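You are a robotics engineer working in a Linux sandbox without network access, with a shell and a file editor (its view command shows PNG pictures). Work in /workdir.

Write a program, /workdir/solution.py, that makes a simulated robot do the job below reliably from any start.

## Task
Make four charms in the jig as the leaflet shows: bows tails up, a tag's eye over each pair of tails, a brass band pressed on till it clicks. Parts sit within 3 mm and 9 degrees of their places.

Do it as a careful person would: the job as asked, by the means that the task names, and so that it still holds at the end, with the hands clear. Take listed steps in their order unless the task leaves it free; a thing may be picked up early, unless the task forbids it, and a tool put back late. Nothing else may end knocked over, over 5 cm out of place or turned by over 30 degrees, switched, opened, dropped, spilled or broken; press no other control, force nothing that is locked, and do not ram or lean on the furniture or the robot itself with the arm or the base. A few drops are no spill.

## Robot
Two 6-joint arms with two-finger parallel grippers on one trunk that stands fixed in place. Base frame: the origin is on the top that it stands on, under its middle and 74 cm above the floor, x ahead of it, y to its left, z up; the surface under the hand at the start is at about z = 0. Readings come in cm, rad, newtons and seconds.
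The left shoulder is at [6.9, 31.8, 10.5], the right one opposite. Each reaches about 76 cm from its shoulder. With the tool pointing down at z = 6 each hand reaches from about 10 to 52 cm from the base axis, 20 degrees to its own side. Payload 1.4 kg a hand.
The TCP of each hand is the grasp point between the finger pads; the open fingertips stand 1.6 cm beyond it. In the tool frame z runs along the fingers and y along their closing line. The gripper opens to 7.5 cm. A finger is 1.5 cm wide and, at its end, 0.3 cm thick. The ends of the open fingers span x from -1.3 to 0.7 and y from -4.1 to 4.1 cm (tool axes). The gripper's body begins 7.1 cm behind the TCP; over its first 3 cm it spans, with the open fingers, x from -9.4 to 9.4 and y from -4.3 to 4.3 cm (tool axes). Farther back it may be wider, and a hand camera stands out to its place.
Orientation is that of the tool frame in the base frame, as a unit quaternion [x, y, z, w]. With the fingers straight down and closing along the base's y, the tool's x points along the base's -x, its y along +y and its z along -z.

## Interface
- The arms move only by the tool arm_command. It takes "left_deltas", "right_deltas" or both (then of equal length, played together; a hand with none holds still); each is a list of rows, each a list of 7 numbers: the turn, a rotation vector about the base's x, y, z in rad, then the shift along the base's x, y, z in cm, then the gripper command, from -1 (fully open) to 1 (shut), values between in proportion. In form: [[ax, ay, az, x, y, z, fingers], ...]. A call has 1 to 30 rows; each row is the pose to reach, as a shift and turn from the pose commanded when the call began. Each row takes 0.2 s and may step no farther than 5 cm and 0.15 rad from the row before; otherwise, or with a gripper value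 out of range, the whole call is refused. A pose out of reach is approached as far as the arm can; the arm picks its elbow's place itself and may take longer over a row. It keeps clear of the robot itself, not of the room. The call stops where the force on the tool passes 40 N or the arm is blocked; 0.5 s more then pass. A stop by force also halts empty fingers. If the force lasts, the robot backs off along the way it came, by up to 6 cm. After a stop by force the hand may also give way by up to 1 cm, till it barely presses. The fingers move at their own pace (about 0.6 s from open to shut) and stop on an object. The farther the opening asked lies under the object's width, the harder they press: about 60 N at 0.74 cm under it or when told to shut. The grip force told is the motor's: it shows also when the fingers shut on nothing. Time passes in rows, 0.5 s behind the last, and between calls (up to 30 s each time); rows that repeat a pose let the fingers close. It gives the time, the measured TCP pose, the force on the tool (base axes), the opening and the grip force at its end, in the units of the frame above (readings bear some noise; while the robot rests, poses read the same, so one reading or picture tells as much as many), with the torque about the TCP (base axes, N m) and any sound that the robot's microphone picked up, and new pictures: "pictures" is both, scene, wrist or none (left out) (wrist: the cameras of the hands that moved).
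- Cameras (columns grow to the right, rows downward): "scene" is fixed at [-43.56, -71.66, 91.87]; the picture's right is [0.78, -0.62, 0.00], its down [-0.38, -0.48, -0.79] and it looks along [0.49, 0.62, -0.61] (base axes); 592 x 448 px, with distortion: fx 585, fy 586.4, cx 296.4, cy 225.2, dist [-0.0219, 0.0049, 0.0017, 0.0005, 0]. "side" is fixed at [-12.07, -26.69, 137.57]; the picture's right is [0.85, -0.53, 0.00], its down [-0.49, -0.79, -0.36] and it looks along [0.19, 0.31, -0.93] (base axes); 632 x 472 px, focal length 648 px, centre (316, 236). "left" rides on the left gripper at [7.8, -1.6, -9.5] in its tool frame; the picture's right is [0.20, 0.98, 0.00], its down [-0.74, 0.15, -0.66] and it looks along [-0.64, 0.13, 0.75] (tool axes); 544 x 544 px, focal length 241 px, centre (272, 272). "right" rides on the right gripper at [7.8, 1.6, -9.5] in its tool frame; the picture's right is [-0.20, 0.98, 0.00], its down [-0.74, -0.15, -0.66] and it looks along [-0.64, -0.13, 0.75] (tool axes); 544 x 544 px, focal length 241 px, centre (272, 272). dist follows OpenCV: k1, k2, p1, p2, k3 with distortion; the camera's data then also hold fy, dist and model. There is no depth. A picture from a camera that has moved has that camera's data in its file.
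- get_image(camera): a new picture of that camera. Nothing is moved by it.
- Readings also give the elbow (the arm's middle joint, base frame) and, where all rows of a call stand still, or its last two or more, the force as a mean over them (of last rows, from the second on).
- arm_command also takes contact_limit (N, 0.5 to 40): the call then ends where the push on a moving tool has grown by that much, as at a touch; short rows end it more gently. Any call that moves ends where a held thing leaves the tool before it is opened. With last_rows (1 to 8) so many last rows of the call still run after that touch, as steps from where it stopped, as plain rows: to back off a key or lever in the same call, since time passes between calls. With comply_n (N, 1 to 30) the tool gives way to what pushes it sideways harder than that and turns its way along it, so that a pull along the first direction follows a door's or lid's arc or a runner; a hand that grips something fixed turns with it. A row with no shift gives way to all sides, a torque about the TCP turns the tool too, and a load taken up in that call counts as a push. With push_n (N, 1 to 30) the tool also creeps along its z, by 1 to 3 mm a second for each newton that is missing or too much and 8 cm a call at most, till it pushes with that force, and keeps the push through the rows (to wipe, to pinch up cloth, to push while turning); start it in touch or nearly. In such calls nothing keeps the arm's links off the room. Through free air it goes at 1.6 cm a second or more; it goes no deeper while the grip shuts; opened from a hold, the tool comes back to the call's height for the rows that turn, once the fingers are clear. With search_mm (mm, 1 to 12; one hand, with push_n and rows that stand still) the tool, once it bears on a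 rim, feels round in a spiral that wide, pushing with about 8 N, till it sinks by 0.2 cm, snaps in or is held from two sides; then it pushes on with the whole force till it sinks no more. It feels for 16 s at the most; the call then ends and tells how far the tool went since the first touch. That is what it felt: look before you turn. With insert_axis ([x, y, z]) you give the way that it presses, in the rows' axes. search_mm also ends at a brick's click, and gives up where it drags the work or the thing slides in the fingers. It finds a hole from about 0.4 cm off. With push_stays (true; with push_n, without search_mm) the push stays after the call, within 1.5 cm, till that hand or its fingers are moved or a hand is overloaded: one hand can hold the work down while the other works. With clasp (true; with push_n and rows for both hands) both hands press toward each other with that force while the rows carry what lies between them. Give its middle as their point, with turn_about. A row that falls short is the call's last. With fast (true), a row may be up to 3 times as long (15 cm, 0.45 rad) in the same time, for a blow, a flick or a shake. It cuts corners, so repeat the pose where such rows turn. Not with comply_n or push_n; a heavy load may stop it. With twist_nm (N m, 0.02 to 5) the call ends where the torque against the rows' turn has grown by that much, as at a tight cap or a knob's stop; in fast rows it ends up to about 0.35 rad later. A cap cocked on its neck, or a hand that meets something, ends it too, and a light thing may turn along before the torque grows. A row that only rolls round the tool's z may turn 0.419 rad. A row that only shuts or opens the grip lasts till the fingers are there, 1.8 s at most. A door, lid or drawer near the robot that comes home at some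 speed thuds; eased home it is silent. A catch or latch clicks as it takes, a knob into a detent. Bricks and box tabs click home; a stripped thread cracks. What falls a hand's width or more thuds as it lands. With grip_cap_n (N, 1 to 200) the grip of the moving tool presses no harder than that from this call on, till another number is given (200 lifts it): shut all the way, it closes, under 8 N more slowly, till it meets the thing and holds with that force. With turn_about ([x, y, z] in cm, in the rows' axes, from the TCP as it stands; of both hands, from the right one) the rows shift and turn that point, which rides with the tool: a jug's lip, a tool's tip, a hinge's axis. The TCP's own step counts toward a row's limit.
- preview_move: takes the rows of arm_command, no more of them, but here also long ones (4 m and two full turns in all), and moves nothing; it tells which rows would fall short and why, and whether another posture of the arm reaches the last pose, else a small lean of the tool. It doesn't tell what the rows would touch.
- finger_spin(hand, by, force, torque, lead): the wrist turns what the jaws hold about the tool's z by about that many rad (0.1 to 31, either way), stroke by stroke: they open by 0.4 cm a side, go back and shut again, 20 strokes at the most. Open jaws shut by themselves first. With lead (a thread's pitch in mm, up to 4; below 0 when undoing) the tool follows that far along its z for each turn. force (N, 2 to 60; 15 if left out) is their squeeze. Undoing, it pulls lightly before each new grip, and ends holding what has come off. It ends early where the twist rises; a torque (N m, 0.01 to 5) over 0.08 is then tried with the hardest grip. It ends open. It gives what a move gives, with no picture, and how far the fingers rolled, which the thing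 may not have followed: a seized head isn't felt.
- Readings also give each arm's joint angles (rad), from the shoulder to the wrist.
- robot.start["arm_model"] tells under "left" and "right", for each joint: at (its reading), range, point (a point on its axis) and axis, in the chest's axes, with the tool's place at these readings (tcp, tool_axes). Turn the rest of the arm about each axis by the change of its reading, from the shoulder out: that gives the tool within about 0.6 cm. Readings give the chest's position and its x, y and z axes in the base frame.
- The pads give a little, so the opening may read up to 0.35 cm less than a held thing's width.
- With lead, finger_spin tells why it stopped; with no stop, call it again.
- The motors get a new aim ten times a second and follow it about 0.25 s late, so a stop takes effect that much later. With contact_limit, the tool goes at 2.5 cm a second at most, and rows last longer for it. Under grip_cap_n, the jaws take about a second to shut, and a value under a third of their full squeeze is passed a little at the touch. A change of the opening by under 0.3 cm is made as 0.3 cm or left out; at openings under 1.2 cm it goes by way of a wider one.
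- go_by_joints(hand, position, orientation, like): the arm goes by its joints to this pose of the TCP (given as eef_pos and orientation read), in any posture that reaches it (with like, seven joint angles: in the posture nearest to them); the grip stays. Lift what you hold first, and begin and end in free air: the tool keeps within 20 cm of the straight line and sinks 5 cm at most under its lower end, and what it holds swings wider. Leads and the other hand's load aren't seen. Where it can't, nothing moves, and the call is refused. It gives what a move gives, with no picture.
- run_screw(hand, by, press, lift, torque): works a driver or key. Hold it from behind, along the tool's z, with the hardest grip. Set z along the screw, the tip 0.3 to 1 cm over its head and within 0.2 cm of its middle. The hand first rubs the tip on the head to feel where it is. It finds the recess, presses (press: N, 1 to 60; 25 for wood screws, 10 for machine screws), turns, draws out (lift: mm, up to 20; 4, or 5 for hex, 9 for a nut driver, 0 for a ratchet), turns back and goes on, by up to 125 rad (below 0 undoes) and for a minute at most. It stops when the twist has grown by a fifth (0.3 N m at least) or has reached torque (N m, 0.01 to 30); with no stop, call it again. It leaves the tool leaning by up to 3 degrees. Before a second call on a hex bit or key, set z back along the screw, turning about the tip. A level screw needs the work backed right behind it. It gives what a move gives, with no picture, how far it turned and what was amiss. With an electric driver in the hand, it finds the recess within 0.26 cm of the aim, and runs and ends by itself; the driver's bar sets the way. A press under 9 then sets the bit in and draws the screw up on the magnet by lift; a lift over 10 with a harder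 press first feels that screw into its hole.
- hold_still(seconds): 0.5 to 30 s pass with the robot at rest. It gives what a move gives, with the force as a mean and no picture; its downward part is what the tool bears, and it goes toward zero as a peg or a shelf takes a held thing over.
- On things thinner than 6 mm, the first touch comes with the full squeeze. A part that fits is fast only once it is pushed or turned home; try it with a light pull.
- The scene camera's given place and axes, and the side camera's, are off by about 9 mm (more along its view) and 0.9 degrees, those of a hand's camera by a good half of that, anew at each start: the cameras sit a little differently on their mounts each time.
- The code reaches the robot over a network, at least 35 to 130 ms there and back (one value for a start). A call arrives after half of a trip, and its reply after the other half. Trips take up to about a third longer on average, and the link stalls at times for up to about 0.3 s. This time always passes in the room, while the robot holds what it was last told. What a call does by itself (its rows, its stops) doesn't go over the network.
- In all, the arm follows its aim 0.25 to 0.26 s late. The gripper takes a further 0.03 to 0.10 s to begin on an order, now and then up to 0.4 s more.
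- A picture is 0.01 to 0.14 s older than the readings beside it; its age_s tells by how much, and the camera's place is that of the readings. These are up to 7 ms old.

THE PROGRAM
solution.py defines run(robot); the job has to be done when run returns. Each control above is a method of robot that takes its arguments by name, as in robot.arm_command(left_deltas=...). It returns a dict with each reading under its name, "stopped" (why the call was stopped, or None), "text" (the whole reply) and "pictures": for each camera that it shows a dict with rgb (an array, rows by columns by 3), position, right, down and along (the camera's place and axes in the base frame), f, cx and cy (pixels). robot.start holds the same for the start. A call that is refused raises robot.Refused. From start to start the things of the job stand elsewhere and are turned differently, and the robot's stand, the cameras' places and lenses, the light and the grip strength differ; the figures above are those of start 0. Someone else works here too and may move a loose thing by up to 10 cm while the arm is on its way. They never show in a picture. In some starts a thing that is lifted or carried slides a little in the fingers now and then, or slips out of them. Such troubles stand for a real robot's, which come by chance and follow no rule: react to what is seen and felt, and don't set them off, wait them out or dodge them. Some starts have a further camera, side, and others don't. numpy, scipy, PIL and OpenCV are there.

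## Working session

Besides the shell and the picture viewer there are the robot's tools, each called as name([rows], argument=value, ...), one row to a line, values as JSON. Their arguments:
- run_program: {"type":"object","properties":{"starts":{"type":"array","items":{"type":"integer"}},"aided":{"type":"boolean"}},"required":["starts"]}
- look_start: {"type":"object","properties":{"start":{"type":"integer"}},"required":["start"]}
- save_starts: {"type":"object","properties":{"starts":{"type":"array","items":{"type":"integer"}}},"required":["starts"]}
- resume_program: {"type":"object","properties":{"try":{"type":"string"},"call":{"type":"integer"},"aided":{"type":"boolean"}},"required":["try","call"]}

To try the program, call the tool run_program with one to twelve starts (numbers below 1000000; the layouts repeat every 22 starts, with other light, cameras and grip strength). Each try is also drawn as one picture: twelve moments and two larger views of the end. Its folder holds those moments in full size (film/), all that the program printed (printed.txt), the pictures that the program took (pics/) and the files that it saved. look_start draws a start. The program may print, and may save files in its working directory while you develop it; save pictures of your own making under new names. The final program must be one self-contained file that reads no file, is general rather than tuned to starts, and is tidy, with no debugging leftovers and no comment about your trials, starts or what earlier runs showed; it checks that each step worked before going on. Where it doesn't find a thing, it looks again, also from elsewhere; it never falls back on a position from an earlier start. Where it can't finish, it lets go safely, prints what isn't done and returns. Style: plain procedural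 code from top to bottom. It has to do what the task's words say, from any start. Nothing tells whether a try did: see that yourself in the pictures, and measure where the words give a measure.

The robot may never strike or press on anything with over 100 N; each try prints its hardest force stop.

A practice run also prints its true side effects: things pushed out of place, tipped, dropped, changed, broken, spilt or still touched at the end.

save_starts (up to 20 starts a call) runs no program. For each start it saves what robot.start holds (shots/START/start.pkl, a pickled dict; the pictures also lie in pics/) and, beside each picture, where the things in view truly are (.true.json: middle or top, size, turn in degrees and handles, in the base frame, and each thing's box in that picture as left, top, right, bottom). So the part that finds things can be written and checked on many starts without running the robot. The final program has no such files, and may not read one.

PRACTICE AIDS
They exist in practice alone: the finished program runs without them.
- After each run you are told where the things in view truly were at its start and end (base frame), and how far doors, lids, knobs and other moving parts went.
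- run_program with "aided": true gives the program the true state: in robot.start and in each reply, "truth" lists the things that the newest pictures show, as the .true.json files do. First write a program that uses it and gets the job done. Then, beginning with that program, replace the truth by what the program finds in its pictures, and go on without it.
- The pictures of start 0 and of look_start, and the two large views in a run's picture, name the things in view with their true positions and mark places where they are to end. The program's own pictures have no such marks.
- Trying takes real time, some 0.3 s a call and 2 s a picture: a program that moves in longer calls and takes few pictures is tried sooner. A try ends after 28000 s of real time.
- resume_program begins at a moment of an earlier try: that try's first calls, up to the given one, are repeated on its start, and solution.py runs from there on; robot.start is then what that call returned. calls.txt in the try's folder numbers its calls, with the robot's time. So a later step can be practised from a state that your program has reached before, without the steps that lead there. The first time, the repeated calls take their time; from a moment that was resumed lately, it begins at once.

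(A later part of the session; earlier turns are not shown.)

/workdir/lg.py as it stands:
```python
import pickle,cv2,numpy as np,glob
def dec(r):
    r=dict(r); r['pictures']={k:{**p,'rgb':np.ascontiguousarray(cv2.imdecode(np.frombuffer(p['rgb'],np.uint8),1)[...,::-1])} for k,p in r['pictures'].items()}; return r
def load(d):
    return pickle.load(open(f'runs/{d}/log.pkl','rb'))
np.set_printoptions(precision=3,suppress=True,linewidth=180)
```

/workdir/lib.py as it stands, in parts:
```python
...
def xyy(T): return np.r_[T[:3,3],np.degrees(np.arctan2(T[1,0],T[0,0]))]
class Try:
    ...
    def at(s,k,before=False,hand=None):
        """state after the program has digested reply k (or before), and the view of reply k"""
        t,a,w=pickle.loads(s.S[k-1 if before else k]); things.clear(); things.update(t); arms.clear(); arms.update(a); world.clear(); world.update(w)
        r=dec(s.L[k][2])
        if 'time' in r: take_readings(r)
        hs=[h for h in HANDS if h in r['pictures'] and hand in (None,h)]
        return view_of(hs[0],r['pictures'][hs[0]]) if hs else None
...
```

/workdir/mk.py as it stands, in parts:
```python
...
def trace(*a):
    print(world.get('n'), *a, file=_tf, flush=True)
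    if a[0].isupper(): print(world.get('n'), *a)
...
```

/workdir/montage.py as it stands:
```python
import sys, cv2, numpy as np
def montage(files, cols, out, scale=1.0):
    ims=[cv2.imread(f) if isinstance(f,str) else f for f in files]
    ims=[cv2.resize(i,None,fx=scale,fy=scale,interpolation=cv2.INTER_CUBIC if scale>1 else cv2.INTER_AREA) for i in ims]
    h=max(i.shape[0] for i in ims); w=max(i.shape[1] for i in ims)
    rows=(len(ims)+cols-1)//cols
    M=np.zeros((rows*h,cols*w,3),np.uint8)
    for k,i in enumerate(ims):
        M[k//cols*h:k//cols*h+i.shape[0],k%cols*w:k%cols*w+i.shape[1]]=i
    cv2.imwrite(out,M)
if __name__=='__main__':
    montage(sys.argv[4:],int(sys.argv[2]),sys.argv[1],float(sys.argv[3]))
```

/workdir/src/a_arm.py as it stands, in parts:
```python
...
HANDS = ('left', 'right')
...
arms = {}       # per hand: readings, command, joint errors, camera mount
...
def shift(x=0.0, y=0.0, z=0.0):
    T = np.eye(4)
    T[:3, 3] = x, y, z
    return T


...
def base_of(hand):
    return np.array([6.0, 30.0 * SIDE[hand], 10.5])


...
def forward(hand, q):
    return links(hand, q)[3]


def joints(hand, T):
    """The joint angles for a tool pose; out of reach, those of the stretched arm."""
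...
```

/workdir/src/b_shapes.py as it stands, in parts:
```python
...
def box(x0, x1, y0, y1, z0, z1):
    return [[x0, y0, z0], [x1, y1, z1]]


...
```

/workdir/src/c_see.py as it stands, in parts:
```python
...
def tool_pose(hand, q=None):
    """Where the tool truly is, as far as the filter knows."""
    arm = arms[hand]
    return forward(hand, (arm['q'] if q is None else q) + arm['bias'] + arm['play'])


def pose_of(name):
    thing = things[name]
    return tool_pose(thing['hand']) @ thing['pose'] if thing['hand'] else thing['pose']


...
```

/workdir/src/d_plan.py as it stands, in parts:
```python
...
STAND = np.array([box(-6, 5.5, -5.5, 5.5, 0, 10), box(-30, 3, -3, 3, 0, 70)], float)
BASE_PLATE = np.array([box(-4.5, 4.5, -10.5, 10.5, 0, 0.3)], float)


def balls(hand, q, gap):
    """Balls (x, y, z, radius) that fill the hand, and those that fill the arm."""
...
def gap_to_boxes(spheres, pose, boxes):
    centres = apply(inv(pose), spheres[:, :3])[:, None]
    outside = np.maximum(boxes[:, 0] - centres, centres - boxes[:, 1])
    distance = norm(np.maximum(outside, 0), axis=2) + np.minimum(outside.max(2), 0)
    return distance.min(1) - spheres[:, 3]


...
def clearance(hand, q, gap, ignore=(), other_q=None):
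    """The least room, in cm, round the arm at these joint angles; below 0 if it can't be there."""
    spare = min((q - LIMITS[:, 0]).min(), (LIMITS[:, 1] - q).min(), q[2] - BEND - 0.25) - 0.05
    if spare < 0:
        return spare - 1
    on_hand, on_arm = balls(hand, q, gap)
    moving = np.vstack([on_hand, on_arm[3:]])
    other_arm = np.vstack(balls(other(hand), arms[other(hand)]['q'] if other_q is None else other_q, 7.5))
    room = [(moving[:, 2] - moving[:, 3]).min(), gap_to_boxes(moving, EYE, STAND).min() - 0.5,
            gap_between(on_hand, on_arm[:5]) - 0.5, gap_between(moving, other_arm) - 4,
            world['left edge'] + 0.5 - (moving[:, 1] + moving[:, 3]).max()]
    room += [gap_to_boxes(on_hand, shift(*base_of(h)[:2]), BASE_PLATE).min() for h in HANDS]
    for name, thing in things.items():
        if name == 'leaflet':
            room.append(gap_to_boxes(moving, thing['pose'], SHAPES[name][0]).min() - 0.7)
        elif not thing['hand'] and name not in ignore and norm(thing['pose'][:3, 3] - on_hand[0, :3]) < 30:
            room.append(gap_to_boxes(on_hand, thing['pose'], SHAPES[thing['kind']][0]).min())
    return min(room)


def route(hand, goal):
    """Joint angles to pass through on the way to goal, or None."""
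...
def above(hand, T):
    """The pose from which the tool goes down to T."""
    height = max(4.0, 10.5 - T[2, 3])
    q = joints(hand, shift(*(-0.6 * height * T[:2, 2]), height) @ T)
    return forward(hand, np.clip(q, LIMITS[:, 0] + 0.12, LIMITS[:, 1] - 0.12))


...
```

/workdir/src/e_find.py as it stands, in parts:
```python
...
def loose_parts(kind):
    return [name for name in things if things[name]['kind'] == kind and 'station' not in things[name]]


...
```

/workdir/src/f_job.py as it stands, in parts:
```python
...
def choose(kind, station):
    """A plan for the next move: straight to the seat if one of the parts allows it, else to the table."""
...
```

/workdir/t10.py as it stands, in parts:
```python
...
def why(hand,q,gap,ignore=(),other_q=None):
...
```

```bash
cd /workdir && cat src/f_job.py
```

```text
# ---------------------------------------------------------------- fine moves

def newest_view(hand):
    return view_of(hand, world['reply']['pictures'][hand])


def look(hand, name=None):
    """Learns from the hand's newest picture; gives the fixtures that it shows, and the named part if it does."""
    view = newest_view(hand)
    near = [fixture for fixture in FIXTURES if norm((pose_of(fixture) - tool_pose(hand))[:2, 3]) < 30]
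    seen = [fixture for fixture in near if align(view, fixture, search=(0.7, 1.4))]
    return seen + ([name] if name and align(view, name, (6, 3, 2), 0.45) else [])


def move(hand, goal, step=2.0):
    """Goes straight to a pose nearby, making up for the joints' known errors and their friction."""
    arm = arms[hand]
    change = joints(hand, goal) - joints(hand, tool_pose(hand))
    lag = 0.4 * (joints(hand, arm['aim']) - arm['q']) + 0.0045 * np.tanh(change / 0.008)
    play({hand: line_path(hand, forward(hand, arm['q'] + change + lag), step)}, pictures='wrist')


def miss_of(hand, goal):
    return ((tool_pose(hand) - goal) @ shift(z=TIP))[:3, 3]


def servo(hand, goal_of, name, tolerance, tries):
    """Moves and looks until the tool is at a goal that the pictures refine; gives the things last seen."""
    for _ in range(tries):
        move(hand, goal_of())
        seen = look(hand, name)
        miss = miss_of(hand, goal_of())
        trace('miss', miss, arms[hand]['force'], seen)
        if norm(miss[:2]) < tolerance and abs(miss[2]) < 1.5 * tolerance:
            break
    return seen


def set_fingers(hand, gap, **options):
    arms[hand]['grip'] = grip_for(gap)
    play({hand: [arms[hand]['aim']] * 2}, pictures='wrist', **options)


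def rise(hand):
    start = tool_pose(hand)
    move(hand, shift(z=2.2) @ start, 0.8)
    move(hand, above(hand, start))


# ---------------------------------------------------------------- taking a part

SQUEEZE = {'bow': 15, 'tag': 200, 'band': 200}


def find_again(hand, name):
    """Checks, from above a part, that it is there, and learns its exact place."""
    thing, view, seen = things[name], newest_view(hand), look(hand)
    if 'home' in thing:
        require(thing['home'][0] in seen, f"the {thing['home'][0]} is not where it was")
        follow_home(name)
        return align(view, name, (6, 3, 2), 0.45, search=(0.4,))
    if thing['kind'] == 'bow' and not thing.get('lying'):
        return align(view, name, (6, 3, 2), 0.6, search=(0.4, 0.8))
    poses = sorted([pose for pose, _ in sightings(view, thing['kind'])], key=lambda pose: norm((pose - thing['pose'])[:2, 3]))
    if not poses or norm((poses[0] - thing['pose'])[:2, 3]) > 2.5:
        return False
    rest_part(name, poses[0])
    return align(view, name, (6, 3, 2), 0.45) or thing['kind'] == 'band'


def still_there(hand, name, seen):
    thing = things[name]
    if name in seen or (thing['kind'] == 'bow' and 'home' in thing and 'holder' in seen):
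        return True
    return thing['kind'] == 'band' and any(norm((pose - thing['pose'])[:2, 3]) < 0.6
                                           for pose, _ in sightings(newest_view(hand), 'band'))


def holding(hand, name):
    width = things[name]['width']
    return width - 0.32 < arms[hand]['gap'] < width + (0.45 if things[name].get('lying') else 0.2)


def pick(plan):
    """Takes a part up; False if a close look shows that it needs another plan."""
    name, hand, G = plan['name'], plan['hand'], plan['take']
    thing, kind = things[name], things[name]['kind']
    planned = pose_of(name)
    thing['width'] = width_in(name, G)
    park(other(hand))
    arms[hand]['grip'] = grip_for(thing['width'] + 1.0)
    require(travel(hand, above(hand, planned @ G), pictures='wrist'), f'no way leads to the {kind}')
    there = find_again(hand, name)
    if there and (norm(to_vector(inv(planned) @ pose_of(name))[:3]) > 0.35
                  or clearance(hand, joints(hand, pose_of(name) @ G), thing['width'] + 1.0, [name]) < -0.1):
        return False
    for height, tolerance, tries in ((4.0, 0.5, 1), (1.8, 0.2, 3)):
        there = there and still_there(hand, name, servo(hand, lambda: shift(z=height) @ pose_of(name) @ G, name, tolerance, tries))
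        if there and height > 2 and kind == 'band' and not thing.get('lying') and not looks_upright(newest_view(hand), name):
            trace('LYING', name)
            things[name]['lying'] = True
            move(hand, above(hand, pose_of(name) @ G))
            return False
    if not there and 'home' not in thing:
        del things[name]
    require(there, f'the {kind} is not where it was')
    servo(hand, lambda: pose_of(name) @ G, name, 0.12, 4)
    if kind == 'tag' and 'home' not in thing:
        move(hand, shift(z=-0.25) @ pose_of(name) @ G)
    set_fingers(hand, 0, grip_cap_n=SQUEEZE[kind])
    require(holding(hand, name), f'the fingers missed the {kind}')
    look(hand)
    off = to_vector(inv(tool_pose(hand)) @ pose_of(name) @ G)
    trace('closed', name, arms[hand]['gap'], off)
    gripped = to_pose(off * [0, 1, kind == 'bow', 1, 0, 1]) @ inv(plan['put'])
    set_thing(name, gripped, (0.01, 0.01, 0.01, 0.1, 0.1, 0.1), hand)
    things[name].pop('home', None)
    rise(hand)
    require(holding(hand, name), f'the {kind} slipped')
    return True


# ---------------------------------------------------------------- placing a part

ENTRY = {'bow': 0.9, 'tag': 2.2, 'band': 1.9}       # height over its seat at which a part meets the jig or the tails
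DESCENT = {'bow': (0.6, 0.3, 0), 'tag': (1.95, 1.6, 1.0, 0.4, 0), 'band': (1.6, 1.1, 0.3)}
SHIFTS = [shift(x, y) for x, y in ((0, 0), (0, 0), (-0.15, 0), (0.15, 0), (0, 0.15), (0, -0.15))]
TWISTS = [turn('z', yaw * DEG) for yaw in (0, 7, -7, 14, -14, 0)]


def set_down(plan):
    """Stands the held part on the table."""
    name, hand = plan['name'], plan['hand']
    goal = plan['target'] @ plan['put']
    fingertips = apply(goal, [(-0.6, 0, TIP), (0.6, 0, TIP)])[:, 2].min()
    goal = shift(z=-min(plan['target'][2, 3], fingertips)) @ goal
    require(travel(hand, above(hand, goal), pictures='wrist'), 'no way leads to a free place')
    require(holding(hand, name), f"the {things[name]['kind']} slipped")
    servo(hand, lambda: shift(z=1.2) @ goal, None, 0.25, 2)
    servo(hand, lambda: shift(z=-0.1) @ goal, None, 0.2, 2)
    set_fingers(hand, things[name]['width'] + 1.0)
    rest_part(name, plan['place'], 0.5)
    things[name].update(lying=False, tried=goal[:3, 1])
    rise(hand)


def track(hand, name):
    """Follows a held tag, which pivots between the pads if it is pushed."""
    if things[name]['kind'] == 'tag':
        pose = things[name]['pose']
        set_thing(name, pose, (abs(pose[:3, :3].T) @ [[0.02, 0.1], [0.1, 0.05], [0.01, 0.05]]).T.ravel(), hand)
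        ok = align(newest_view(hand), name)
        trace('track', ok, things[name]['pose'][:3, 3], things[name]['pose'][2, 0])


def insert(plan):
    """Lowers the held part into its seat; where it is stopped, lifts it and tries again a little aside."""
    name, hand, station, G = plan['name'], plan['hand'], plan['station'], plan['put']
    kind = things[name]['kind']
    spin = turn('z', yaw_of(inv(seat_of(kind, station)) @ plan['target']))
    key = (EYE_X if kind == 'tag' else 0, 0, 0)

    def goal(height, change=EYE):
        seat = seat_of(kind, station) @ change @ spin
        T = seat @ turn('z', -yaw_of(G @ things[name]['pose'])) @ G
        return shift(*(apply(seat @ shift(z=height), key) - apply(T @ things[name]['pose'], key))) @ T

    def slope():
        return (G @ things[name]['pose'])[2, 0]

    require(travel(hand, above(hand, goal(0)), pictures='wrist'), 'no way leads to the jig')
    look(hand)
    for change in TWISTS if kind == 'bow' else SHIFTS:
        require(holding(hand, name), f'the {kind} slipped')
        track(hand, name)
        level = inv(things[name]['pose'])
        if abs(slope()) > 0.06 and strain(hand, plan['target'] @ level, things[name]['width'] + 0.8, parts_at(station)) < np.inf:
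            G = level
        require(abs(slope()) < 0.3, f'the {kind} has turned in the fingers')
        seen = servo(hand, lambda: goal(ENTRY[kind] + 1.2, change), None, 0.25, 2)
        require('jig' in seen, 'the jig is not to be seen')
        track(hand, name)
        servo(hand, lambda: goal(ENTRY[kind] + 0.25, change), None, 0.08, 6)
        require(holding(hand, name), f'the {kind} slipped')
        before = slope()
        for height in DESCENT[kind]:
            wanted = change if kind == 'bow' or height > ENTRY[kind] - 0.5 else EYE
            move(hand, goal(height, wanted), 0.4)
            look(hand)
            track(hand, name)
            short = miss_of(hand, goal(height))
            trace('down', name, height, short, arms[hand]['force'])
            if short[2] > (0.55 if height else 0.45) or (slope() - before > 0.12 and height > 0.9):
                trace('BLOCKED', name, height, short, round(before, 2), round(slope(), 2))
                move(hand, goal(ENTRY[kind] + 0.8, change), 0.8)
                break
        else:
            return
    raise RuntimeError(f'the {kind} does not go in')


def press(hand):
    """Pushes the held band down, a little harder each time; gives whether it clicked."""
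    arm = arms[hand]
    for _ in range(16):
        step = 0.5 if arm['force'][2] < 24 else 0.25
        reply = play({hand: line_path(hand, shift(z=-step) @ arm['aim'], step / 2)}, may_stop=True)
        clicked = 'snap' in str(reply.get('heard'))
        trace('press', arm['force'], arm['read'][:3, 3], clicked)
        if clicked or reply['stopped'] or arm['force'][2] > 34:
            break
    trace('pressed', arm['force'][2], clicked)
    play({hand: line_path(hand, shift(z=-0.3) @ arm['read'], 1.0)})
    return clicked


def press_home(plan):
    """Presses the band on; if it stays silent, takes it higher up and presses again."""
    hand = plan['hand']
    spin = turn('z', yaw_of(inv(pose_of('jig')) @ plan['target']))
    for _ in range(2):
        if press(hand):
            return True
        trace('SILENT')
        set_fingers(hand, things[plan['name']]['width'] + 0.9)
        servo(hand, lambda: shift(z=0.3) @ seat_of('band', plan['station']) @ spin @ plan['put'], None, 0.15, 2)
        set_fingers(hand, 0)
    return press(hand)


def leave_seated(plan):
    """Lets a part go in its seat and draws back; gives whether the pictures show it there."""
    name, hand, station = plan['name'], plan['hand'], plan['station']
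    kind = things[name]['kind']
    set_fingers(hand, things[name]['width'] + 0.9)
    things[name].update(station=station, home=('jig', seat_in_jig(kind, station)), doubt=0.0)
    follow_home(name)
    seen = look(hand, name)
    rise(hand)
    seen += look(hand, name)
    off = to_vector(inv(seat_of(kind, station)) @ pose_of(name))
    trace('result', name, name in seen, off)
    return name in seen and norm(off[3:]) < 0.4


# ---------------------------------------------------------------- the job

KINDS = ('bow', 'tag', 'band')
ORDER = [(kind, 0) for kind in KINDS] + [(kind, station) for kind in KINDS for station in (1, 2, 3)]


def choose(kind, station):
    """A plan for the next move: straight to the seat if one of the parts allows it, else to the table."""
    for name in things:
        if 'home' in things[name]:
            follow_home(name)
    names = sorted(loose_parts(kind), key=lambda name: things[name]['doubt'])
    seats = spins_of(kind, seat_of(kind, station))
    choices = {name: takings(name, pose_of(name), ways_for(name)) for name in names}
    plans = [plan_transfer(name, choices[name], seats, station) for name in names if not things[name].get('lying')]
    best = min(filter(None, plans), key=lambda plan: plan['cost'] + things[plan['name']]['doubt'], default=None)
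    limit = things[best['name']]['doubt'] - 4 if best else np.inf
    names.sort(key=lambda name: things[name]['doubt'] + norm((pose_of(name) - seats[0])[:2, 3]) / 30)
    relays = (plan_set_down(name, choices[name], station) for name in names if things[name]['doubt'] < limit)
    return next(filter(None, relays), best)


def band_in_the_way():
    """A plan to move a band that lies on or against the jig to the open table, or None."""
    for name in loose_parts('band'):
        room = gap_to_boxes(np.array([[*pose_of(name)[:3, 3], 0]]), pose_of('jig'), SHAPES['jig'][0])[0]
        if room < 1.5 and things[name]['doubt'] < 5:
            plan = plan_set_down(name, takings(name, pose_of(name), ways_for(name)), 1)
            if plan:
                return plan
    return None


def free_hands(station=None):
    """After trouble: lifts the hands, and puts down what they still hold."""
    for hand in HANDS:
        name = held_by(hand)
        if name and not holding(hand, name):
            del things[name]
            name = None
        if not name and arms[hand]['grip'] > 0.9:
            set_fingers(hand, arms[hand]['gap'] + 1.0)
        if tool_pose(hand)[2, 3] < 8.5:
            rise(hand)
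        if name:
            choices = [(0, hand, *[inv(things[name]['pose'])] * 2)]
            plan = plan_set_down(name, choices, station) or plan_set_down(name, choices)
            require(plan, 'there is no free place on the table')
            set_down(plan)


def fit_part(kind, station):
    """Brings a part of that kind to its seat; gives what went wrong, or None."""
    troubles = []
    searched = True
    for _ in range(16):
        plan = None
        try:
            if not searched:
                free_hands(station)
                take_stock(look_round(*ROUNDS[2 - len(troubles) % 2]), kind)
                searched = True
            plan = band_in_the_way() or choose(kind, station)
            require(plan, f'no {kind} within reach was found')
            trace('plan', plan['name'], plan['station'], plan['hand'], plan['cost'], plan['take'][:3, 2], plan['target'][:3, 3])
            if not pick(plan):
                trace('REPLAN', plan['name'])
                things[plan['name']]['doubt'] += 0.3
            elif plan['station'] is None:
                trace('RELAY', plan['name'])
                set_down(plan)
            else:
                insert(plan)
                clicked = kind != 'band' or press_home(plan)
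                seated = leave_seated(plan)
                if kind == 'band':
                    return None if clicked else 'the band did not click'
                if seated:
                    return None
                del things[plan['name']]
                raise RuntimeError(f'the {kind} did not stay in its seat')
        except (RuntimeError, world['robot'].Refused) as trouble:
            trace('TROUBLE', kind, station, trouble)
            troubles.append(str(trouble))
            searched = False
            if plan and plan['name'] in things:
                things[plan['name']]['doubt'] += 3
            if len(troubles) > 5:
                break
    return troubles[-1] if troubles else f'no {kind} could be taken'


def run(robot):
    begin(robot)
    todo = list(ORDER)
    try:
        survey()
        for kind, station in ORDER:
            if not any(step[1] == station for step in todo[:todo.index((kind, station))]):
                trouble = fit_part(kind, station)
                if trouble:
                    print(f'Charm {station + 1} has no {kind}: {trouble}.')
                    free_hands()
                else:
                    todo.remove((kind, station))
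        for hand in HANDS:
            park(hand)
    except (RuntimeError, robot.Refused) as trouble:
        print(f'Stopped: {trouble}.')
    if todo:
        print('Not done: ' + ', '.join(f'the {kind} of charm {station + 1}' for kind, station in todo) + '.')
```

```bash
cd /workdir && cat mk.py dev.py lib.py t9.py t10.py evt.py | cut -c1-220; ls runs | tail -30; ls
```

```text
# builds solution.py: python3 mk.py [extra.py] [try call]   (try call: embeds that moment's state for resume_program)
import sys,glob,pickle,base64
a=sys.argv[1:]; extra=open(a.pop(0)).read() if a and a[0].endswith('.py') else ''
s=''.join(open(f).read() for f in sorted(glob.glob('src/*.py')))
s+='''

_tf = open('trace.txt', 'w')
np.set_printoptions(precision=3, suppress=True, linewidth=200)
def trace(*a):
    print(world.get('n'), *a, file=_tf, flush=True)
    if a[0].isupper(): print(world.get('n'), *a)
'''+extra
if a:
    st=pickle.load(open(f'runs/{a[0]}/states.pkl','rb'))[int(a[1])]
    s+=f'''
def begin(robot):
    import pickle, base64
    t, a, w = pickle.loads(base64.b64decode({base64.b64encode(st)!r}))
    things.update(t); arms.update(a); world.update(w, robot=robot); take_readings(robot.start)
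def survey(): pass
'''
s+=open('dev.py').read()
compile(s,'solution.py','exec'); open('solution.py','w').write(s)


# ---- development recorder
import pickle as _pickle, time as _time, traceback as _tb, copy as _copy
_run = run
def _snap():
    return _pickle.dumps((things, arms, {k: v for k, v in world.items() if k not in ('robot', 'reply', 'view', 'views')}))
class _Rec:
    def __init__(s, robot):
        s._r = robot; s.start = robot.start; s.Refused = robot.Refused; s.log = []; s.states = []; s._put('start', {}, robot.start)
    def _put(s, name, kw, r):
        d = dict(r)
        d['pictures'] = {k: {a: (cv2.imencode('.png', b[..., ::-1], [cv2.IMWRITE_PNG_COMPRESSION, 1])[1].tobytes() if a == 'rgb' else b) for a, b in p.items()} for k, p in (r.get('pictures') or {}).items()}
        s.log.append((name, kw, d))
    def __getattr__(s, name):
        f = getattr(s._r, name)
        def g(**kw):
            state = _snap(); r = f(**kw); s.states.append(state); s._put(name, kw, r); world['n'] = len(s.log) - 1; return r
        return g
def run(robot):
    rec = _Rec(robot); t0 = _time.time()
    try: _run(rec)
    except Exception: print(_tb.format_exc())
    try: rec.arm_command(left_deltas=[[0,0,0,0,0,0,arms['left']['grip']]], pictures='both')
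    except Exception: pass
    rec.states.append(_snap())
    print('calls', len(rec.log), 'real', round(_time.time() - t0), 'cpu', round(_time.process_time()))
    _pickle.dump(rec.log, open('log.pkl', 'wb')); _pickle.dump(rec.states, open('states.pkl', 'wb'))
from lg import *
from geo import zoom
from montage import montage
import glob as _g, types
VERB=[True]
def trace(*a):
    if VERB[0]: print(*a)
for _f in sorted(_g.glob('/workdir/src/*.py')): exec(compile(open(_f).read(),_f,'exec'))
def views_from(L,ks,hands=HANDS):
    out=[]
    for k in ks:
        r=dec(L[k][2])
        if 'time' in r: take_readings(r)
        for h in hands:
            if h in r['pictures']: v=view_of(h,r['pictures'][h]); v['k']=k; out.append(v)
    return out
def start_from(L): begin(types.SimpleNamespace(start=dec(L[0][2])))
def overlay(view,names,win=(0,0,544,400),s=2,mask=False):
    im=zoom(np.clip(255*(view['rgb']/255)**.8,0,255).astype(np.uint8),*win,s,0)
    for n in names:
        X=inv(camera_pose(view))@pose_of(n); P,N,C=outline(view,SHAPES[things[n]['kind']][1],X)
        if not len(P): continue
        keep=in_sight(view,pixels(view,apply(X,P)))&~behind(P,inv(X)[:3,3],SHAPES[things[n]['kind']][0])
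        for u in pixels(view,apply(X,P[keep])): cv2.circle(im,tuple(((u+.5-win[:2])*s*4).astype(int)),5,(255,255,0) if things[n]['kind'] in('bow','tag','band') else (255,0,255),-1,cv2.LINE_AA,2)
    if mask:
        cs,_=cv2.findContours(gripper_mask(view).astype(np.uint8),cv2.RETR_LIST,cv2.CHAIN_APPROX_NONE)
        for c in cs: cv2.polylines(im,[((c+.5-win[:2])*s).astype(np.int32)],True,(0,255,255))
    return im
def xyy(T): return np.r_[T[:3,3],np.degrees(np.arctan2(T[1,0],T[0,0]))]
class Try:
    def __init__(s,d): s.L=load(d); s.S=pickle.load(open(f'runs/{d}/states.pkl','rb'))
    def at(s,k,before=False,hand=None):
        """state after the program has digested reply k (or before), and the view of reply k"""
        t,a,w=pickle.loads(s.S[k-1 if before else k]); things.clear(); things.update(t); arms.clear(); arms.update(a); world.clear(); world.update(w)
        r=dec(s.L[k][2])
        if 'time' in r: take_readings(r)
        hs=[h for h in HANDS if h in r['pictures'] and hand in (None,h)]
        return view_of(hs[0],r['pictures'][hs[0]]) if hs else None
def sheet(ims,out,n=3):
    ims=list(ims)
    while len(ims)%n and len(ims)>n: ims.append(ims[0]*0)
    cv2.imwrite(out,np.vstack([np.hstack(ims[i:i+n]) for i in range(0,len(ims),n)]))
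def around(view,p,h):
    u=pixels(view,apply(inv(camera_pose(view)),p)); u=np.clip(np.rint(u).astype(int),h,544-h); return (u[0]-h,u[1]-h,u[0]+h,u[1]+h)
# offline: cached survey, then the plans
from t10 import *
for a in sys.argv[1:]:
    d=RUNS[int(a)]; surveyed(d)
    for h in HANDS: arms[h]['parking']=parking(h)
    out=[len(loose_parts('band'))]
    def f(p): return '-' if not p else '%s%.1f%s%s'%(p['hand'][0],p['cost'],'E' if p['name'][0]=='t' and abs(p['take'][0,1])>.5 else '','' if p['station'] is not None else '>(%d,%d,%d)'%tuple(xyy(p['target'])[[0,1,3]]))
    t0=time.time()
    for _ in range(4):
        p=band_in_the_way()
        if not p: break
        out.append('clr '+f(p)); rest_part(p["name"],p["place"])
    for kind,st in ORDER:
        o=kind[:2]+str(st)+':'
        for _ in range(3):
            p=choose(kind,st); o+=f(p)
            if not p: break
            if p['station'] is None: rest_part(p['name'],p["place"]); things[p['name']].pop('home',None)
            else: things[p['name']].update(station=st,home=('jig',seat_in_jig(kind,st))); break
        out.append(o)
    print(a,*out,'%.0fs'%(time.time()-t0),flush=True)
# offline: cache the surveyed state of a run
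from lib import *
import sys,time,os
VERB[0]=False
def surveyed(d):
    f=f'v/surv_{d}.pkl'
    if not os.path.exists(f):
        L=load(d); start_from(L)
        n=next(k for k in range(8,40) if 'grip_cap_n' in L[k][1])
        ks=[k for k in range(2,n) if L[k][2].get('pictures') and max(L[k][2][h+'_finger_gap'] for h in L[k][2]['pictures'] if h in HANDS)>7]
        V=views_from(L,ks)
        for h in HANDS: calibrate_mount(h,[v for v in V if v['hand']==h][:3])
        take_stock(V[:6])
        for x in loose_parts('band'): del things[x]
        take_stock(V)
        pickle.dump((things,arms,{k:v for k,v in world.items() if k not in('robot','reply')}),open(f,'wb'))
    t,a,w=pickle.load(open(f,'rb')); things.clear(); things.update(t); arms.clear(); arms.update(a); world.clear(); world.update(w)
    for h in HANDS: arms[h]['q']=parking(h)
RUNS=['012_start0','011_start1','011_start2','011_start3','011_start4','011_start5','011_start6','011_start7','011_start8','011_start9','012_start10','011_start11','011_start12','011_start13']+['012_start%d'%k for k in r
def why(hand,q,gap,ignore=(),other_q=None):
    sp=np.r_[q-LIMITS[:,0],LIMITS[:,1]-q,q[2]-BEND-0.25]-0.05
    if sp.min()<0: return ('lim%d'%sp.argmin(),sp.min()-1)
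    on_hand,on_arm=balls(hand,q,gap); moving=np.vstack([on_hand,on_arm[3:]])
    other_arm=np.vstack(balls(other(hand),parking(other(hand)),7.5))
    room={'table':(moving[:,2]-moving[:,3]).min(),'stand':gap_to_boxes(moving,EYE,STAND).min()-0.5,'self':gap_between(on_hand,on_arm[:5])-.5,'other':gap_between(moving,other_arm)-4,'wall':world['left edge']+.5-(moving[:,
    for h in HANDS: room['plate'+h]=gap_to_boxes(on_hand,shift(*base_of(h)[:2]),BASE_PLATE).min()
    for name,thing in things.items():
        if name=='leaflet': room[name]=gap_to_boxes(moving,thing['pose'],SHAPES[name][0]).min()-.7
        elif name not in ignore: room[name]=gap_to_boxes(on_hand,thing['pose'],SHAPES[thing['kind']][0]).min()
    k=min(room,key=room.get); return k,room[k]
def best_pick(name,hand):
    kind=things[name]['kind']; out=[]
    for c,G,_ in ways_for(name):
        T=pose_of(name)@G
        a=why(hand,joints(hand,T),WIDTH[kind]+1,[name]); b=why(hand,joints(hand,above(hand,T)),WIDTH[kind]+1,[name])
        w=min((a[1]-.03,a[0]),(b[1]-.3,'up:'+b[0])); out.append((round(w[0],2),w[1],T[:3,2].round(1).tolist()))
    return max(out),sum(o[0]>0 for o in out)
if __name__=='__main__':
    for d in RUNS if len(sys.argv)<2 else [RUNS[int(a)] for a in sys.argv[1:]]:
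        surveyed(d)
        o=[]
        for n in things:
            if things[n]['kind'] in KINDS:
                r=[best_pick(n,h) for h in HANDS]
                if max(x[1] for x in r)<2: o.append(f'\n    {n} {xyy(pose_of(n)).round(1)} {r}')
        print(d,'jig',xyy(pose_of('jig')).round(0),'bands',len(loose_parts('band')),*o,flush=True)
# places at which a thing shows up anew while no hand holds it
import sys
from lg import *
for d in sys.argv[1:]:
    L=load(d); known=[]; out=[]; cnt={}
    for k,(m,kw,r) in enumerate(L):
        if 'truth' not in r or 'left_eef_pos' not in r: continue
        for t in r['truth']:
            n=t['name'].split()[-1]; c=np.array(t.get('centre',t.get('top')))
            if any(np.linalg.norm(c-r[h+'_eef_pos'])<4.5 and r[h+'_finger_force']>3 and r[h+'_finger_gap']>0.05 for h in('left','right')): continue
            if any(a==n and np.linalg.norm(c-b)<0.6 for a,b in known): continue
            known.append((n,c)); cnt[n]=cnt.get(n,0)+1
            near=any(np.linalg.norm(c-r[h+'_eef_pos'])<4.5 for h in('left','right'))
            if cnt[n]>(4 if n in('bow','tag','band') else 1) and not(near and t['tilt']<12 and c[2]>2.5): out.append(f"{k}:{n}{c.tolist()} t{t['tilt']}{' near' if near else ''}")
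    print(d,len(L),'; '.join(out[:8]))
011_start9
012_start0
012_start10
012_start14
012_start15
012_start16
012_start17
012_start18
012_start19
012_start20
012_start21
013_start10
014_start10
015_start1
015_start10
015_start19
015_start21
016_start45
016_start46
016_start47
016_start49
016_start50
016_start51
016_start53
016_start55
016_start57
016_start58
016_start60
016_start62
017_start58
ba1.py
ba3.py
cu.py
dev.py
ef.py
ev.py
evt.py
exp_head.py
exp_plan.py
geo.py
jf.py
jl.py
kin2.py
km.py
lay.py
lg.py
lib.py
mk.py
montage.py
old
pics
pr.py
replay.py
runs
shots
sl.py
solution.py
src
start0
t1.py
t10.py
t11.py
t12.py
t13.py
t2.py
t3.py
t4.py
t5.py
t6.py
t7.py
t8.py
t9.py
tru.py
tx.py
v
x1.py
x2.py
x3.py
x_prev.py
```

```bash
cd /workdir && cat x_prev.py | cut -c1-200; head -c 3000 runs/017_start58/printed.txt; ls runs/017_start58
```

```text
def run(robot):
    import pickle
    begin(robot)
    world['left edge'] = 100
    out = []
    rng = np.random.default_rng(2)
    def ask(hand, T, gap, tag):
        aim = arms[hand]['aim']
        row = [*map(float, to_vector(T @ inv(aim))[:3]), *map(float, (T - aim)[:3, 3]), grip_for(gap)]
        try: text = robot.preview_move(**{hand + '_deltas': [row]})['text']
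        except robot.Refused as e: text = 'REFUSED ' + str(e)
        out.append((hand, T, joints(hand, T), gap, text, tag, arms[other(hand)]['q']))
    gap = 2.6
    for h in HANDS: arms[h]['grip'] = grip_for(gap)
    play({hand: joint_path(hand, [polar(hand, 0.0, *NEAR)]) for hand in HANDS})
    for hand, swing, ys, count in (('right', 50, (-24, 3), 380), ('left', -50, (-3, 24), 220), ('right', -50, (-50, -36), 120)):
        play({h: joint_path(h, [polar(h, swing * DEG if h == hand else 0.0, *NEAR)]) for h in HANDS})
        n = 0
        while n < count:
            T = shift(rng.uniform(2, 17), rng.uniform(*ys), rng.choice([2.2, 2.2, 4, 7, 10.5])) @ downward(rng.uniform(-3.1, 3.1), rng.choice([0, rng.uniform(-30, 30)]) * DEG)
            if clearance(hand, joints(hand, T), gap) < 0: continue
            n += 1
            ask(hand, T, gap, 'self')
    pickle.dump(out, open('prev.pkl', 'wb'))
calls 726 real 197 cpu 4
calls.txt
film
film.png
log.pkl
pics
prev.pkl
printed.txt
solution.py
states.pkl
trace.txt
```

```bash
cd /workdir && cat t13.py | cut -c1-220; echo ----; cat t12.py | cut -c1-220; echo; cat runs/016_start58/printed.txt | cut -c1-200 | head -40
```

```text
from lib import *
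VERB[0]=False
ims=[]
for d,ks in (('016_start47',(129,131)),('016_start60',(276,290)),('016_start62',(14,17))):
    T=Try(d)
    for k in ks:
        v=T.at(k,True); h=v['hand']
        im=overlay(v,[n for n in things if n!='leaflet'],(130,70,380,320),2); cv2.putText(im,d[4:]+' '+str(k),(4,18),0,.6,(255,255,0),2); ims.append(im)
sheet(ims,'v/a.png',3)
----
from t10 import *
def table(P,hand,ignore,yaws,offs,leans):
    for yaw in yaws:
      for off in offs:
        o=[]
        for lean in leans:
            G=shift(x=off)@upright_hold('tag',yaw,lean,0.02); T=P@G; w=1.8+3.4*abs(G[0,1])+.8
            r=[why(hand,joints(hand,shift(z=z)@T),w,ignore) for z in (0,2.5)]
            o.append('%d:'%lean+'/'.join('%s%.1f'%(a[0][:4],a[1]) for a in r))
        print(hand,yaw,off,*o)
surveyed(RUNS[5]); table(pose_of('tag 8'),'right',['tag 8'],(0,90),(0,),range(-35,-9,5))
surveyed(RUNS[10]); table(seat_of('tag',1),'left',[],(0,),(0,.5,1),range(-35,-14,5));table(seat_of('tag',1),'left',[],(90,270),(0,),range(-35,36,10)); table(seat_of('tag',1),'right',[],(90,),(0,),range(35,61,5))

172 TROUBLE tag 3 the arm was stopped
192 TROUBLE tag 3 the arm was stopped
206 TROUBLE tag 3 the arm was stopped
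226 TROUBLE tag 3 the arm was stopped
240 TROUBLE tag 3 the arm was stopped
260 TROUBLE tag 3 the arm was stopped
Charm 4 has no tag: the arm was stopped.
291 TROUBLE band 2 the arm was stopped
Not done: the tag of charm 4, the band of charm 4.
calls 339 real 1682 cpu 57
```

```bash
cd /workdir && cat > g1.py <<'E'
from lib import *
import collections
P=pickle.load(open('runs/017_start58/prev.pkl','rb'))
print(collections.Counter(p[4][:150] for p in P).most_common(6))
core=np.array([box(-1,1,-8.5,8.5,0,5)],float)
D=[]
for hand,T,q,gap,text,tag,oq in P:
    on,_=balls(hand,q,gap)
    d=min(gap_to_boxes(on,shift(*base_of(h)[:2]),core).min() for h in HANDS)
    D.append((d,'fall' in text and 'No row' not in text and 'no row' not in text,hand,T[:3,3].round(1),text[:200]))
D.sort(key=lambda a:a[0])
for d in D[:3]+D[-2:]: print(d)
E
python3 g1.py | cut -c1-900
```

```text
[('every row is in reach', 671), ("left hand would fall short: row 1 (row 1: the arm would meet the robot's body; short by 1.2 cm and 0.017 rad; no clear posture reaches the last pose f", 2), ("right hand would fall short: row 1 (row 1: the arm would meet the robot's body; short by 1.1 cm and 0.175 rad; no clear posture reaches the last pose ", 1), ("right hand would fall short: row 1 (row 1: the arm would meet the robot's body; short by 6.2 cm and 0.052 rad; no clear posture reaches the last pose ", 1), ("right hand would fall short: row 1 (row 1: the arm would meet the robot's body; short by 5.7 cm and 0.506 rad; no clear posture reaches the last pose ", 1), ("right hand would fall short: row 1 (row 1: the arm would meet the robot's body; short by 3.4 cm and 0.087 rad; no clear posture reaches the last pose ", 1)]
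(np.float64(-0.29759916017037336), True, 'left', array([14.4, 18. ,  2.2]), "left hand would fall short: row 1 (row 1: the arm would meet the robot's body; short by 2.0 cm and 0.297 rad; no clear posture reaches the last pose from here; it does with the tool turned by [0.314, ")
(np.float64(-0.24554886710306228), True, 'right', array([  8.4, -39.4,   4. ]), "right hand would fall short: row 1 (row 1: the arm would meet the robot's body; short by 3.9 cm and 0.262 rad; no clear posture reaches the last pose from here)")
(np.float64(-0.14368631559934786), True, 'left', array([ 3.7, 19.8,  2.2]), "left hand would fall short: row 1 (row 1: the arm would meet the robot's body; short by 7.3 cm and 0.175 rad; no clear posture reaches the last pose from here)")
(np.float64(19.7779525679252), False, 'left', array([11.9,  0.6, 10.5]), 'every row is in reach')
(np.float64(20.40233594723213), False, 'right', array([16.7, -2.4, 10.5]), 'every row is in reach')
```

```bash
cd /workdir && cat >> g1.py <<'E'
print([(round(float(d[0]),2),int(d[1])) for d in D if d[0]<4.2])
print([(round(float(d[0]),2),d[2],d[3]) for d in D if d[0]>=3 and d[1]])
E
python3 g1.py | tail -2 | cut -c1-2500
```

```text
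[(-0.3, 1), (-0.25, 1), (-0.14, 1), (0.12, 1), (0.28, 1), (0.33, 1), (0.43, 1), (0.44, 1), (0.51, 1), (0.56, 1), (0.69, 1), (0.72, 1), (0.94, 1), (1.09, 1), (1.22, 1), (1.34, 1), (1.42, 1), (1.42, 1), (1.51, 0), (1.57, 1), (1.6, 1), (1.6, 1), (1.64, 1), (1.68, 1), (1.76, 1), (1.78, 1), (1.8, 1), (1.93, 1), (1.97, 1), (1.97, 1), (1.97, 1), (1.99, 1), (2.01, 1), (2.02, 1), (2.05, 1), (2.06, 1), (2.11, 1), (2.14, 1), (2.16, 1), (2.16, 1), (2.16, 1), (2.17, 1), (2.26, 0), (2.33, 0), (2.34, 0), (2.35, 1), (2.36, 1), (2.44, 1), (2.45, 1), (2.48, 0), (2.49, 0), (2.65, 0), (2.67, 0), (2.71, 1), (2.73, 1), (2.76, 0), (2.77, 1), (2.8, 0), (2.8, 1), (2.82, 0), (2.82, 0), (2.9, 0), (2.9, 0), (2.91, 0), (2.93, 0), (2.93, 0), (2.94, 0), (2.95, 0), (2.95, 0), (2.96, 0), (2.96, 0), (3.06, 0), (3.07, 0), (3.07, 0), (3.08, 0), (3.11, 0), (3.12, 0), (3.14, 0), (3.14, 0), (3.16, 0), (3.17, 0), (3.21, 0), (3.24, 0), (3.24, 0), (3.25, 0), (3.33, 0), (3.33, 0), (3.34, 0), (3.36, 0), (3.39, 0), (3.43, 0), (3.49, 0), (3.5, 0), (3.51, 0), (3.54, 0), (3.54, 0), (3.55, 0), (3.58, 0), (3.59, 0), (3.62, 0), (3.66, 0), (3.67, 0), (3.74, 0), (3.75, 0), (3.79, 0), (3.86, 0), (3.88, 0), (3.89, 0), (3.91, 0), (3.92, 0), (3.94, 0), (3.95, 0), (3.96, 0), (3.99, 0), (4.0, 0), (4.0, 0), (4.04, 0), (4.04, 0), (4.05, 0), (4.11, 0)]
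[]
```

```bash
cd /workdir && python3 - <<'E'
import re
p='src/d_plan.py'; s=open(p).read()
s=s.replace("""BASE_PLATE = np.array([box(-4.5, 4.5, -10.5, 10.5, 0, 0.3)], float)
""","""BASE_PLATE = np.array([box(-4.5, 4.5, -10.5, 10.5, 0, 0.3)], float)
BASE_CORE = np.array([box(-1, 1, -8.5, 8.5, 0, 5)], float)      # the robot keeps its hands 3 cm from this
""")
s=s.replace("""    room += [gap_to_boxes(on_hand, shift(*base_of(h)[:2]), BASE_PLATE).min() for h in HANDS]
""","""    base = shift(*base_of(HANDS[int(on_hand[0, 1] < 0)])[:2])
    if on_hand[:, 0].min() < base[0, 3] + 9:
        room += [gap_to_boxes(on_hand, base, BASE_PLATE).min(),
                 gap_to_boxes(balls(hand, q - arms[hand]['bias'], gap)[0], base, BASE_CORE).min() - 3]
""")
open(p,'w').write(s)
E
grep -n "TROUBLE\|plan\|travel" runs/016_start62/trace.txt | head -40 | cut -c1-200
```

```text
38:6 travel left [12.84  48.794 16.   ] 1
39:7 travel right [ 20.142 -44.142  16.   ] 1
40:8 travel right [ 23.678 -47.678  20.   ] 1
41:9 travel right [ 12.84  -48.794  16.   ] 1
42:10 travel left [20.142 44.142 16.   ] 1
43:11 travel left [23.678 47.678 20.   ] 1
81:12 plan band 15 None left 1.0362498363444237 [-0. -0. -1.] [32.5  5.   0. ]
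82:12 travel left [ 26.168 -11.499  10.452] 1
93:15 plan band 15 None right 1.0509706915659287 [-0.265  0.459 -0.848] [32.5  5.   0. ]
94:15 travel left [12.84  48.794 16.   ] 2
95:16 travel right [ 26.776 -11.988  10.5  ] 1
98:17 TROUBLE bow 0 the band is not where it was
99:17 travel right [ 17.472 -13.617  16.   ] 1
100:18 travel right [20.339 -9.521 20.   ] 1
101:19 travel right [ 25.696 -26.527  16.   ] 1
102:20 travel right [ 30.62  -25.659  20.   ] 1
103:21 travel right [ 23.321 -40.     16.   ] 1
104:22 travel right [ 27.651 -42.5    20.   ] 1
105:23 travel right [ 12.84  -48.794  16.   ] 1
106:24 travel right [ 14.551 -53.492  20.   ] 1
107:25 travel left [17.472 13.617 16.   ] 1
108:26 travel left [20.339  9.521 20.   ] 1
109:27 travel left [25.696 26.527 16.   ] 1
110:28 travel left [30.62  25.659 20.   ] 1
111:29 travel left [23.321 40.    16.   ] 1
112:30 travel left [27.651 42.5   20.   ] 1
113:31 travel left [12.84  48.794 16.   ] 1
114:32 travel left [14.551 53.492 20.   ] 1
166:33 plan band 17 None left 1.0072095439322954 [-0. -0. -1.] [32.5  5.   0. ]
167:33 travel left [ 25.59  -10.876  10.51 ] 1
192:41 travel left [32.5  5.  10.5] 1
199:48 plan bow 3 0 left 0.2450718915020336 [ 0.  0. -1.] [26.001 14.959  0.799]
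200:48 travel left [24.836 34.45  10.5  ] 1
219:55 travel left [25.969 14.928 10.5  ] 1
244:64 plan tag 8 0 right 2.0120001875289493 [ 0.342  0.    -0.94 ] [24.114 14.923  2.583]
245:64 travel left [12.84  48.794 16.   ] 1
246:65 travel right [ 28.275 -30.225  10.5  ] 1
263:73 travel right [23.236 17.533 10.806] 1
346:94 plan band 17 0 left 0.3918779990671066 [-0. -0. -1.] [26.043 15.004  2.892]
347:94 travel right [ 12.84  -48.794  16.   ] 2
```

```bash
cd /workdir && grep -n "None$" runs/016_start62/trace.txt | grep travel | head -3; grep -n "plan bow" runs/016_start62/trace.txt | head -12 | cut -c1-150; cat > g2.py <<'E'
from t10 import *
T=Try('016_start62')
import re
k=[int(l.split()[0]) for l in open('runs/016_start62/trace.txt') if 'travel' in l and l.strip().endswith('None')][0]
T.at(k)
for n in loose_parts('bow'): print(n,xyy(pose_of(n)).round(1))
for h in HANDS: print(h,arms[h]['q'],arms[h]['parking'],arms[h]['gap'])
p=choose('bow',3) or choose('bow',2)
print(p['name'],p['hand'],p['cost'])
h=p['hand']; A=above(h,pose_of(p['name'])@p['take']); q=joints(h,A)
print(A.round(2),q)
for g in(1.4,2.0): print(why(h,q,g), clearance(h,q,g))
E
python3 g2.py | cut -c1-200
```

```text
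505:157 travel left [16.688 29.435 10.5  ] None
576:174 travel left [16.674 29.432 10.5  ] None
618:184 travel left [16.657 29.433 10.5  ] None
199:48 plan bow 3 0 left 0.2450718915020336 [ 0.  0. -1.] [26.001 14.959  0.799]
407:121 plan bow 4 1 left 0.39577795897298534 [ 0.  0. -1.] [26.105  8.408  0.797]
452:137 plan bow 1 2 left 0.43844348254724586 [ 0.  0. -1.] [26.178  1.799  0.8  ]
504:157 plan bow 2 3 left 1.1356611952870053 [ 0. -0. -1.] [26.24  -4.803  0.808]
575:174 plan bow 2 3 left 1.1416976154754042 [ 0. -0. -1.] [26.227 -4.805  0.808]
617:184 plan bow 2 3 left 1.14992724574073 [ 0. -0. -1.] [26.212 -4.803  0.808]
690:201 plan bow 2 3 left 1.1518156619696165 [ 0. -0. -1.] [26.206 -4.806  0.809]
732:211 plan bow 2 3 left 1.1563767283135367 [ 0. -0. -1.] [26.197 -4.804  0.809]
805:228 plan bow 2 3 left 1.1604843776285043 [ 0. -0. -1.] [26.186 -4.805  0.809]
bow 2 [ 16.7  29.4   0.8 -16.6]
left [-0.864  0.383  1.427  1.28   1.576 -0.834] [ 1.222 -0.099  1.781  1.46   1.571  0.   ] 1.32
right [-1.234 -0.106  1.776  1.442  1.562 -0.001] [-1.222 -0.099  1.781  1.46   1.571 -0.   ] 2.69
bow 2 left 1.1356611952870053
[[-0.47  0.88 -0.   16.69]
 [ 0.88  0.47 -0.   29.44]
 [ 0.   -0.   -1.   10.5 ]
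 [ 0.    0.    0.    1.  ]] [-0.333 -0.542  2.297  1.388  1.571  0.743]
('self', np.float64(1.214164886446497)) 1.214164886446497
('self', np.float64(1.214164886446497)) 1.214164886446497
```

```bash
cd /workdir && cat >> g2.py <<'E'
start=joints(h,tool_pose(h)); print(route(h,q))
for s in np.linspace(start,q,12): print(forward(h,s)[:3,3].round(1),why(h,s,2.0),round(clearance(h,s,2.0),2))
T.at(174); start=joints(h,tool_pose(h)); print(route(h,q))
for s in np.linspace(start,q,12): print(forward(h,s)[:3,3].round(1),why(h,s,2.0),round(clearance(h,s,2.0),2))
E
python3 g2.py | tail -26 | cut -c1-200
```

```text
None
[26.1  1.9 10.6] ('bow 1', np.float64(4.3133015858339165)) 4.31
[25.9  5.  11.5] ('bow 1', np.float64(5.444875170528558)) 5.44
[25.6  8.1 12.2] ('bow 4', np.float64(5.8961697959268635)) 5.9
[25.1 11.2 12.8] ('bow 4', np.float64(6.577546573524)) 6.58
[24.4 14.1 13.1] ('bow 3', np.float64(6.806935185889222)) 6.81
[23.5 16.8 13.3] ('self', np.float64(6.650426768885676)) 6.65
[22.6 19.4 13.3] ('self', np.float64(3.790545504169841)) 3.79
[21.5 21.9 13.1] ('self', np.float64(1.3975643960658122)) 1.4
[20.4 24.1 12.7] ('self', np.float64(-0.23456667806694131)) -0.23
[19.2 26.1 12.1] ('self', np.float64(-0.7257745365648081)) -0.73
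[17.9 27.9 11.4] ('self', np.float64(-0.077960004057128)) -0.08
[16.7 29.4 10.5] ('self', np.float64(1.214164886446497)) 1.21
None
[14.6 53.2 19.8] ('wall', np.float64(5.278971082141943)) 5.28
[16.8 50.6 19.1] ('self', np.float64(4.614783672807157)) 4.61
[18.5 48.  18.3] ('self', np.float64(3.433873406474066)) 3.43
[19.8 45.3 17.6] ('self', np.float64(2.433262997905774)) 2.43
[20.5 42.6 16.8] ('self', np.float64(1.6602527712264417)) 1.66
[20.9 40.  15.9] ('self', np.float64(1.1626189048965623)) 1.16
[20.8 37.6 15.1] ('self', np.float64(0.5785929323136187)) 0.58
[20.4 35.4 14.2] ('self', np.float64(0.13332975197143515)) 0.13
[19.7 33.5 13.3] ('self', np.float64(-0.004399400257614872)) -0.0
[18.8 31.8 12.4] ('self', np.float64(0.16120433430092973)) 0.16
[17.8 30.5 11.5] ('self', np.float64(0.5876897302738833)) 0.59
[16.7 29.4 10.5] ('self', np.float64(1.214164886446497)) 1.21
```

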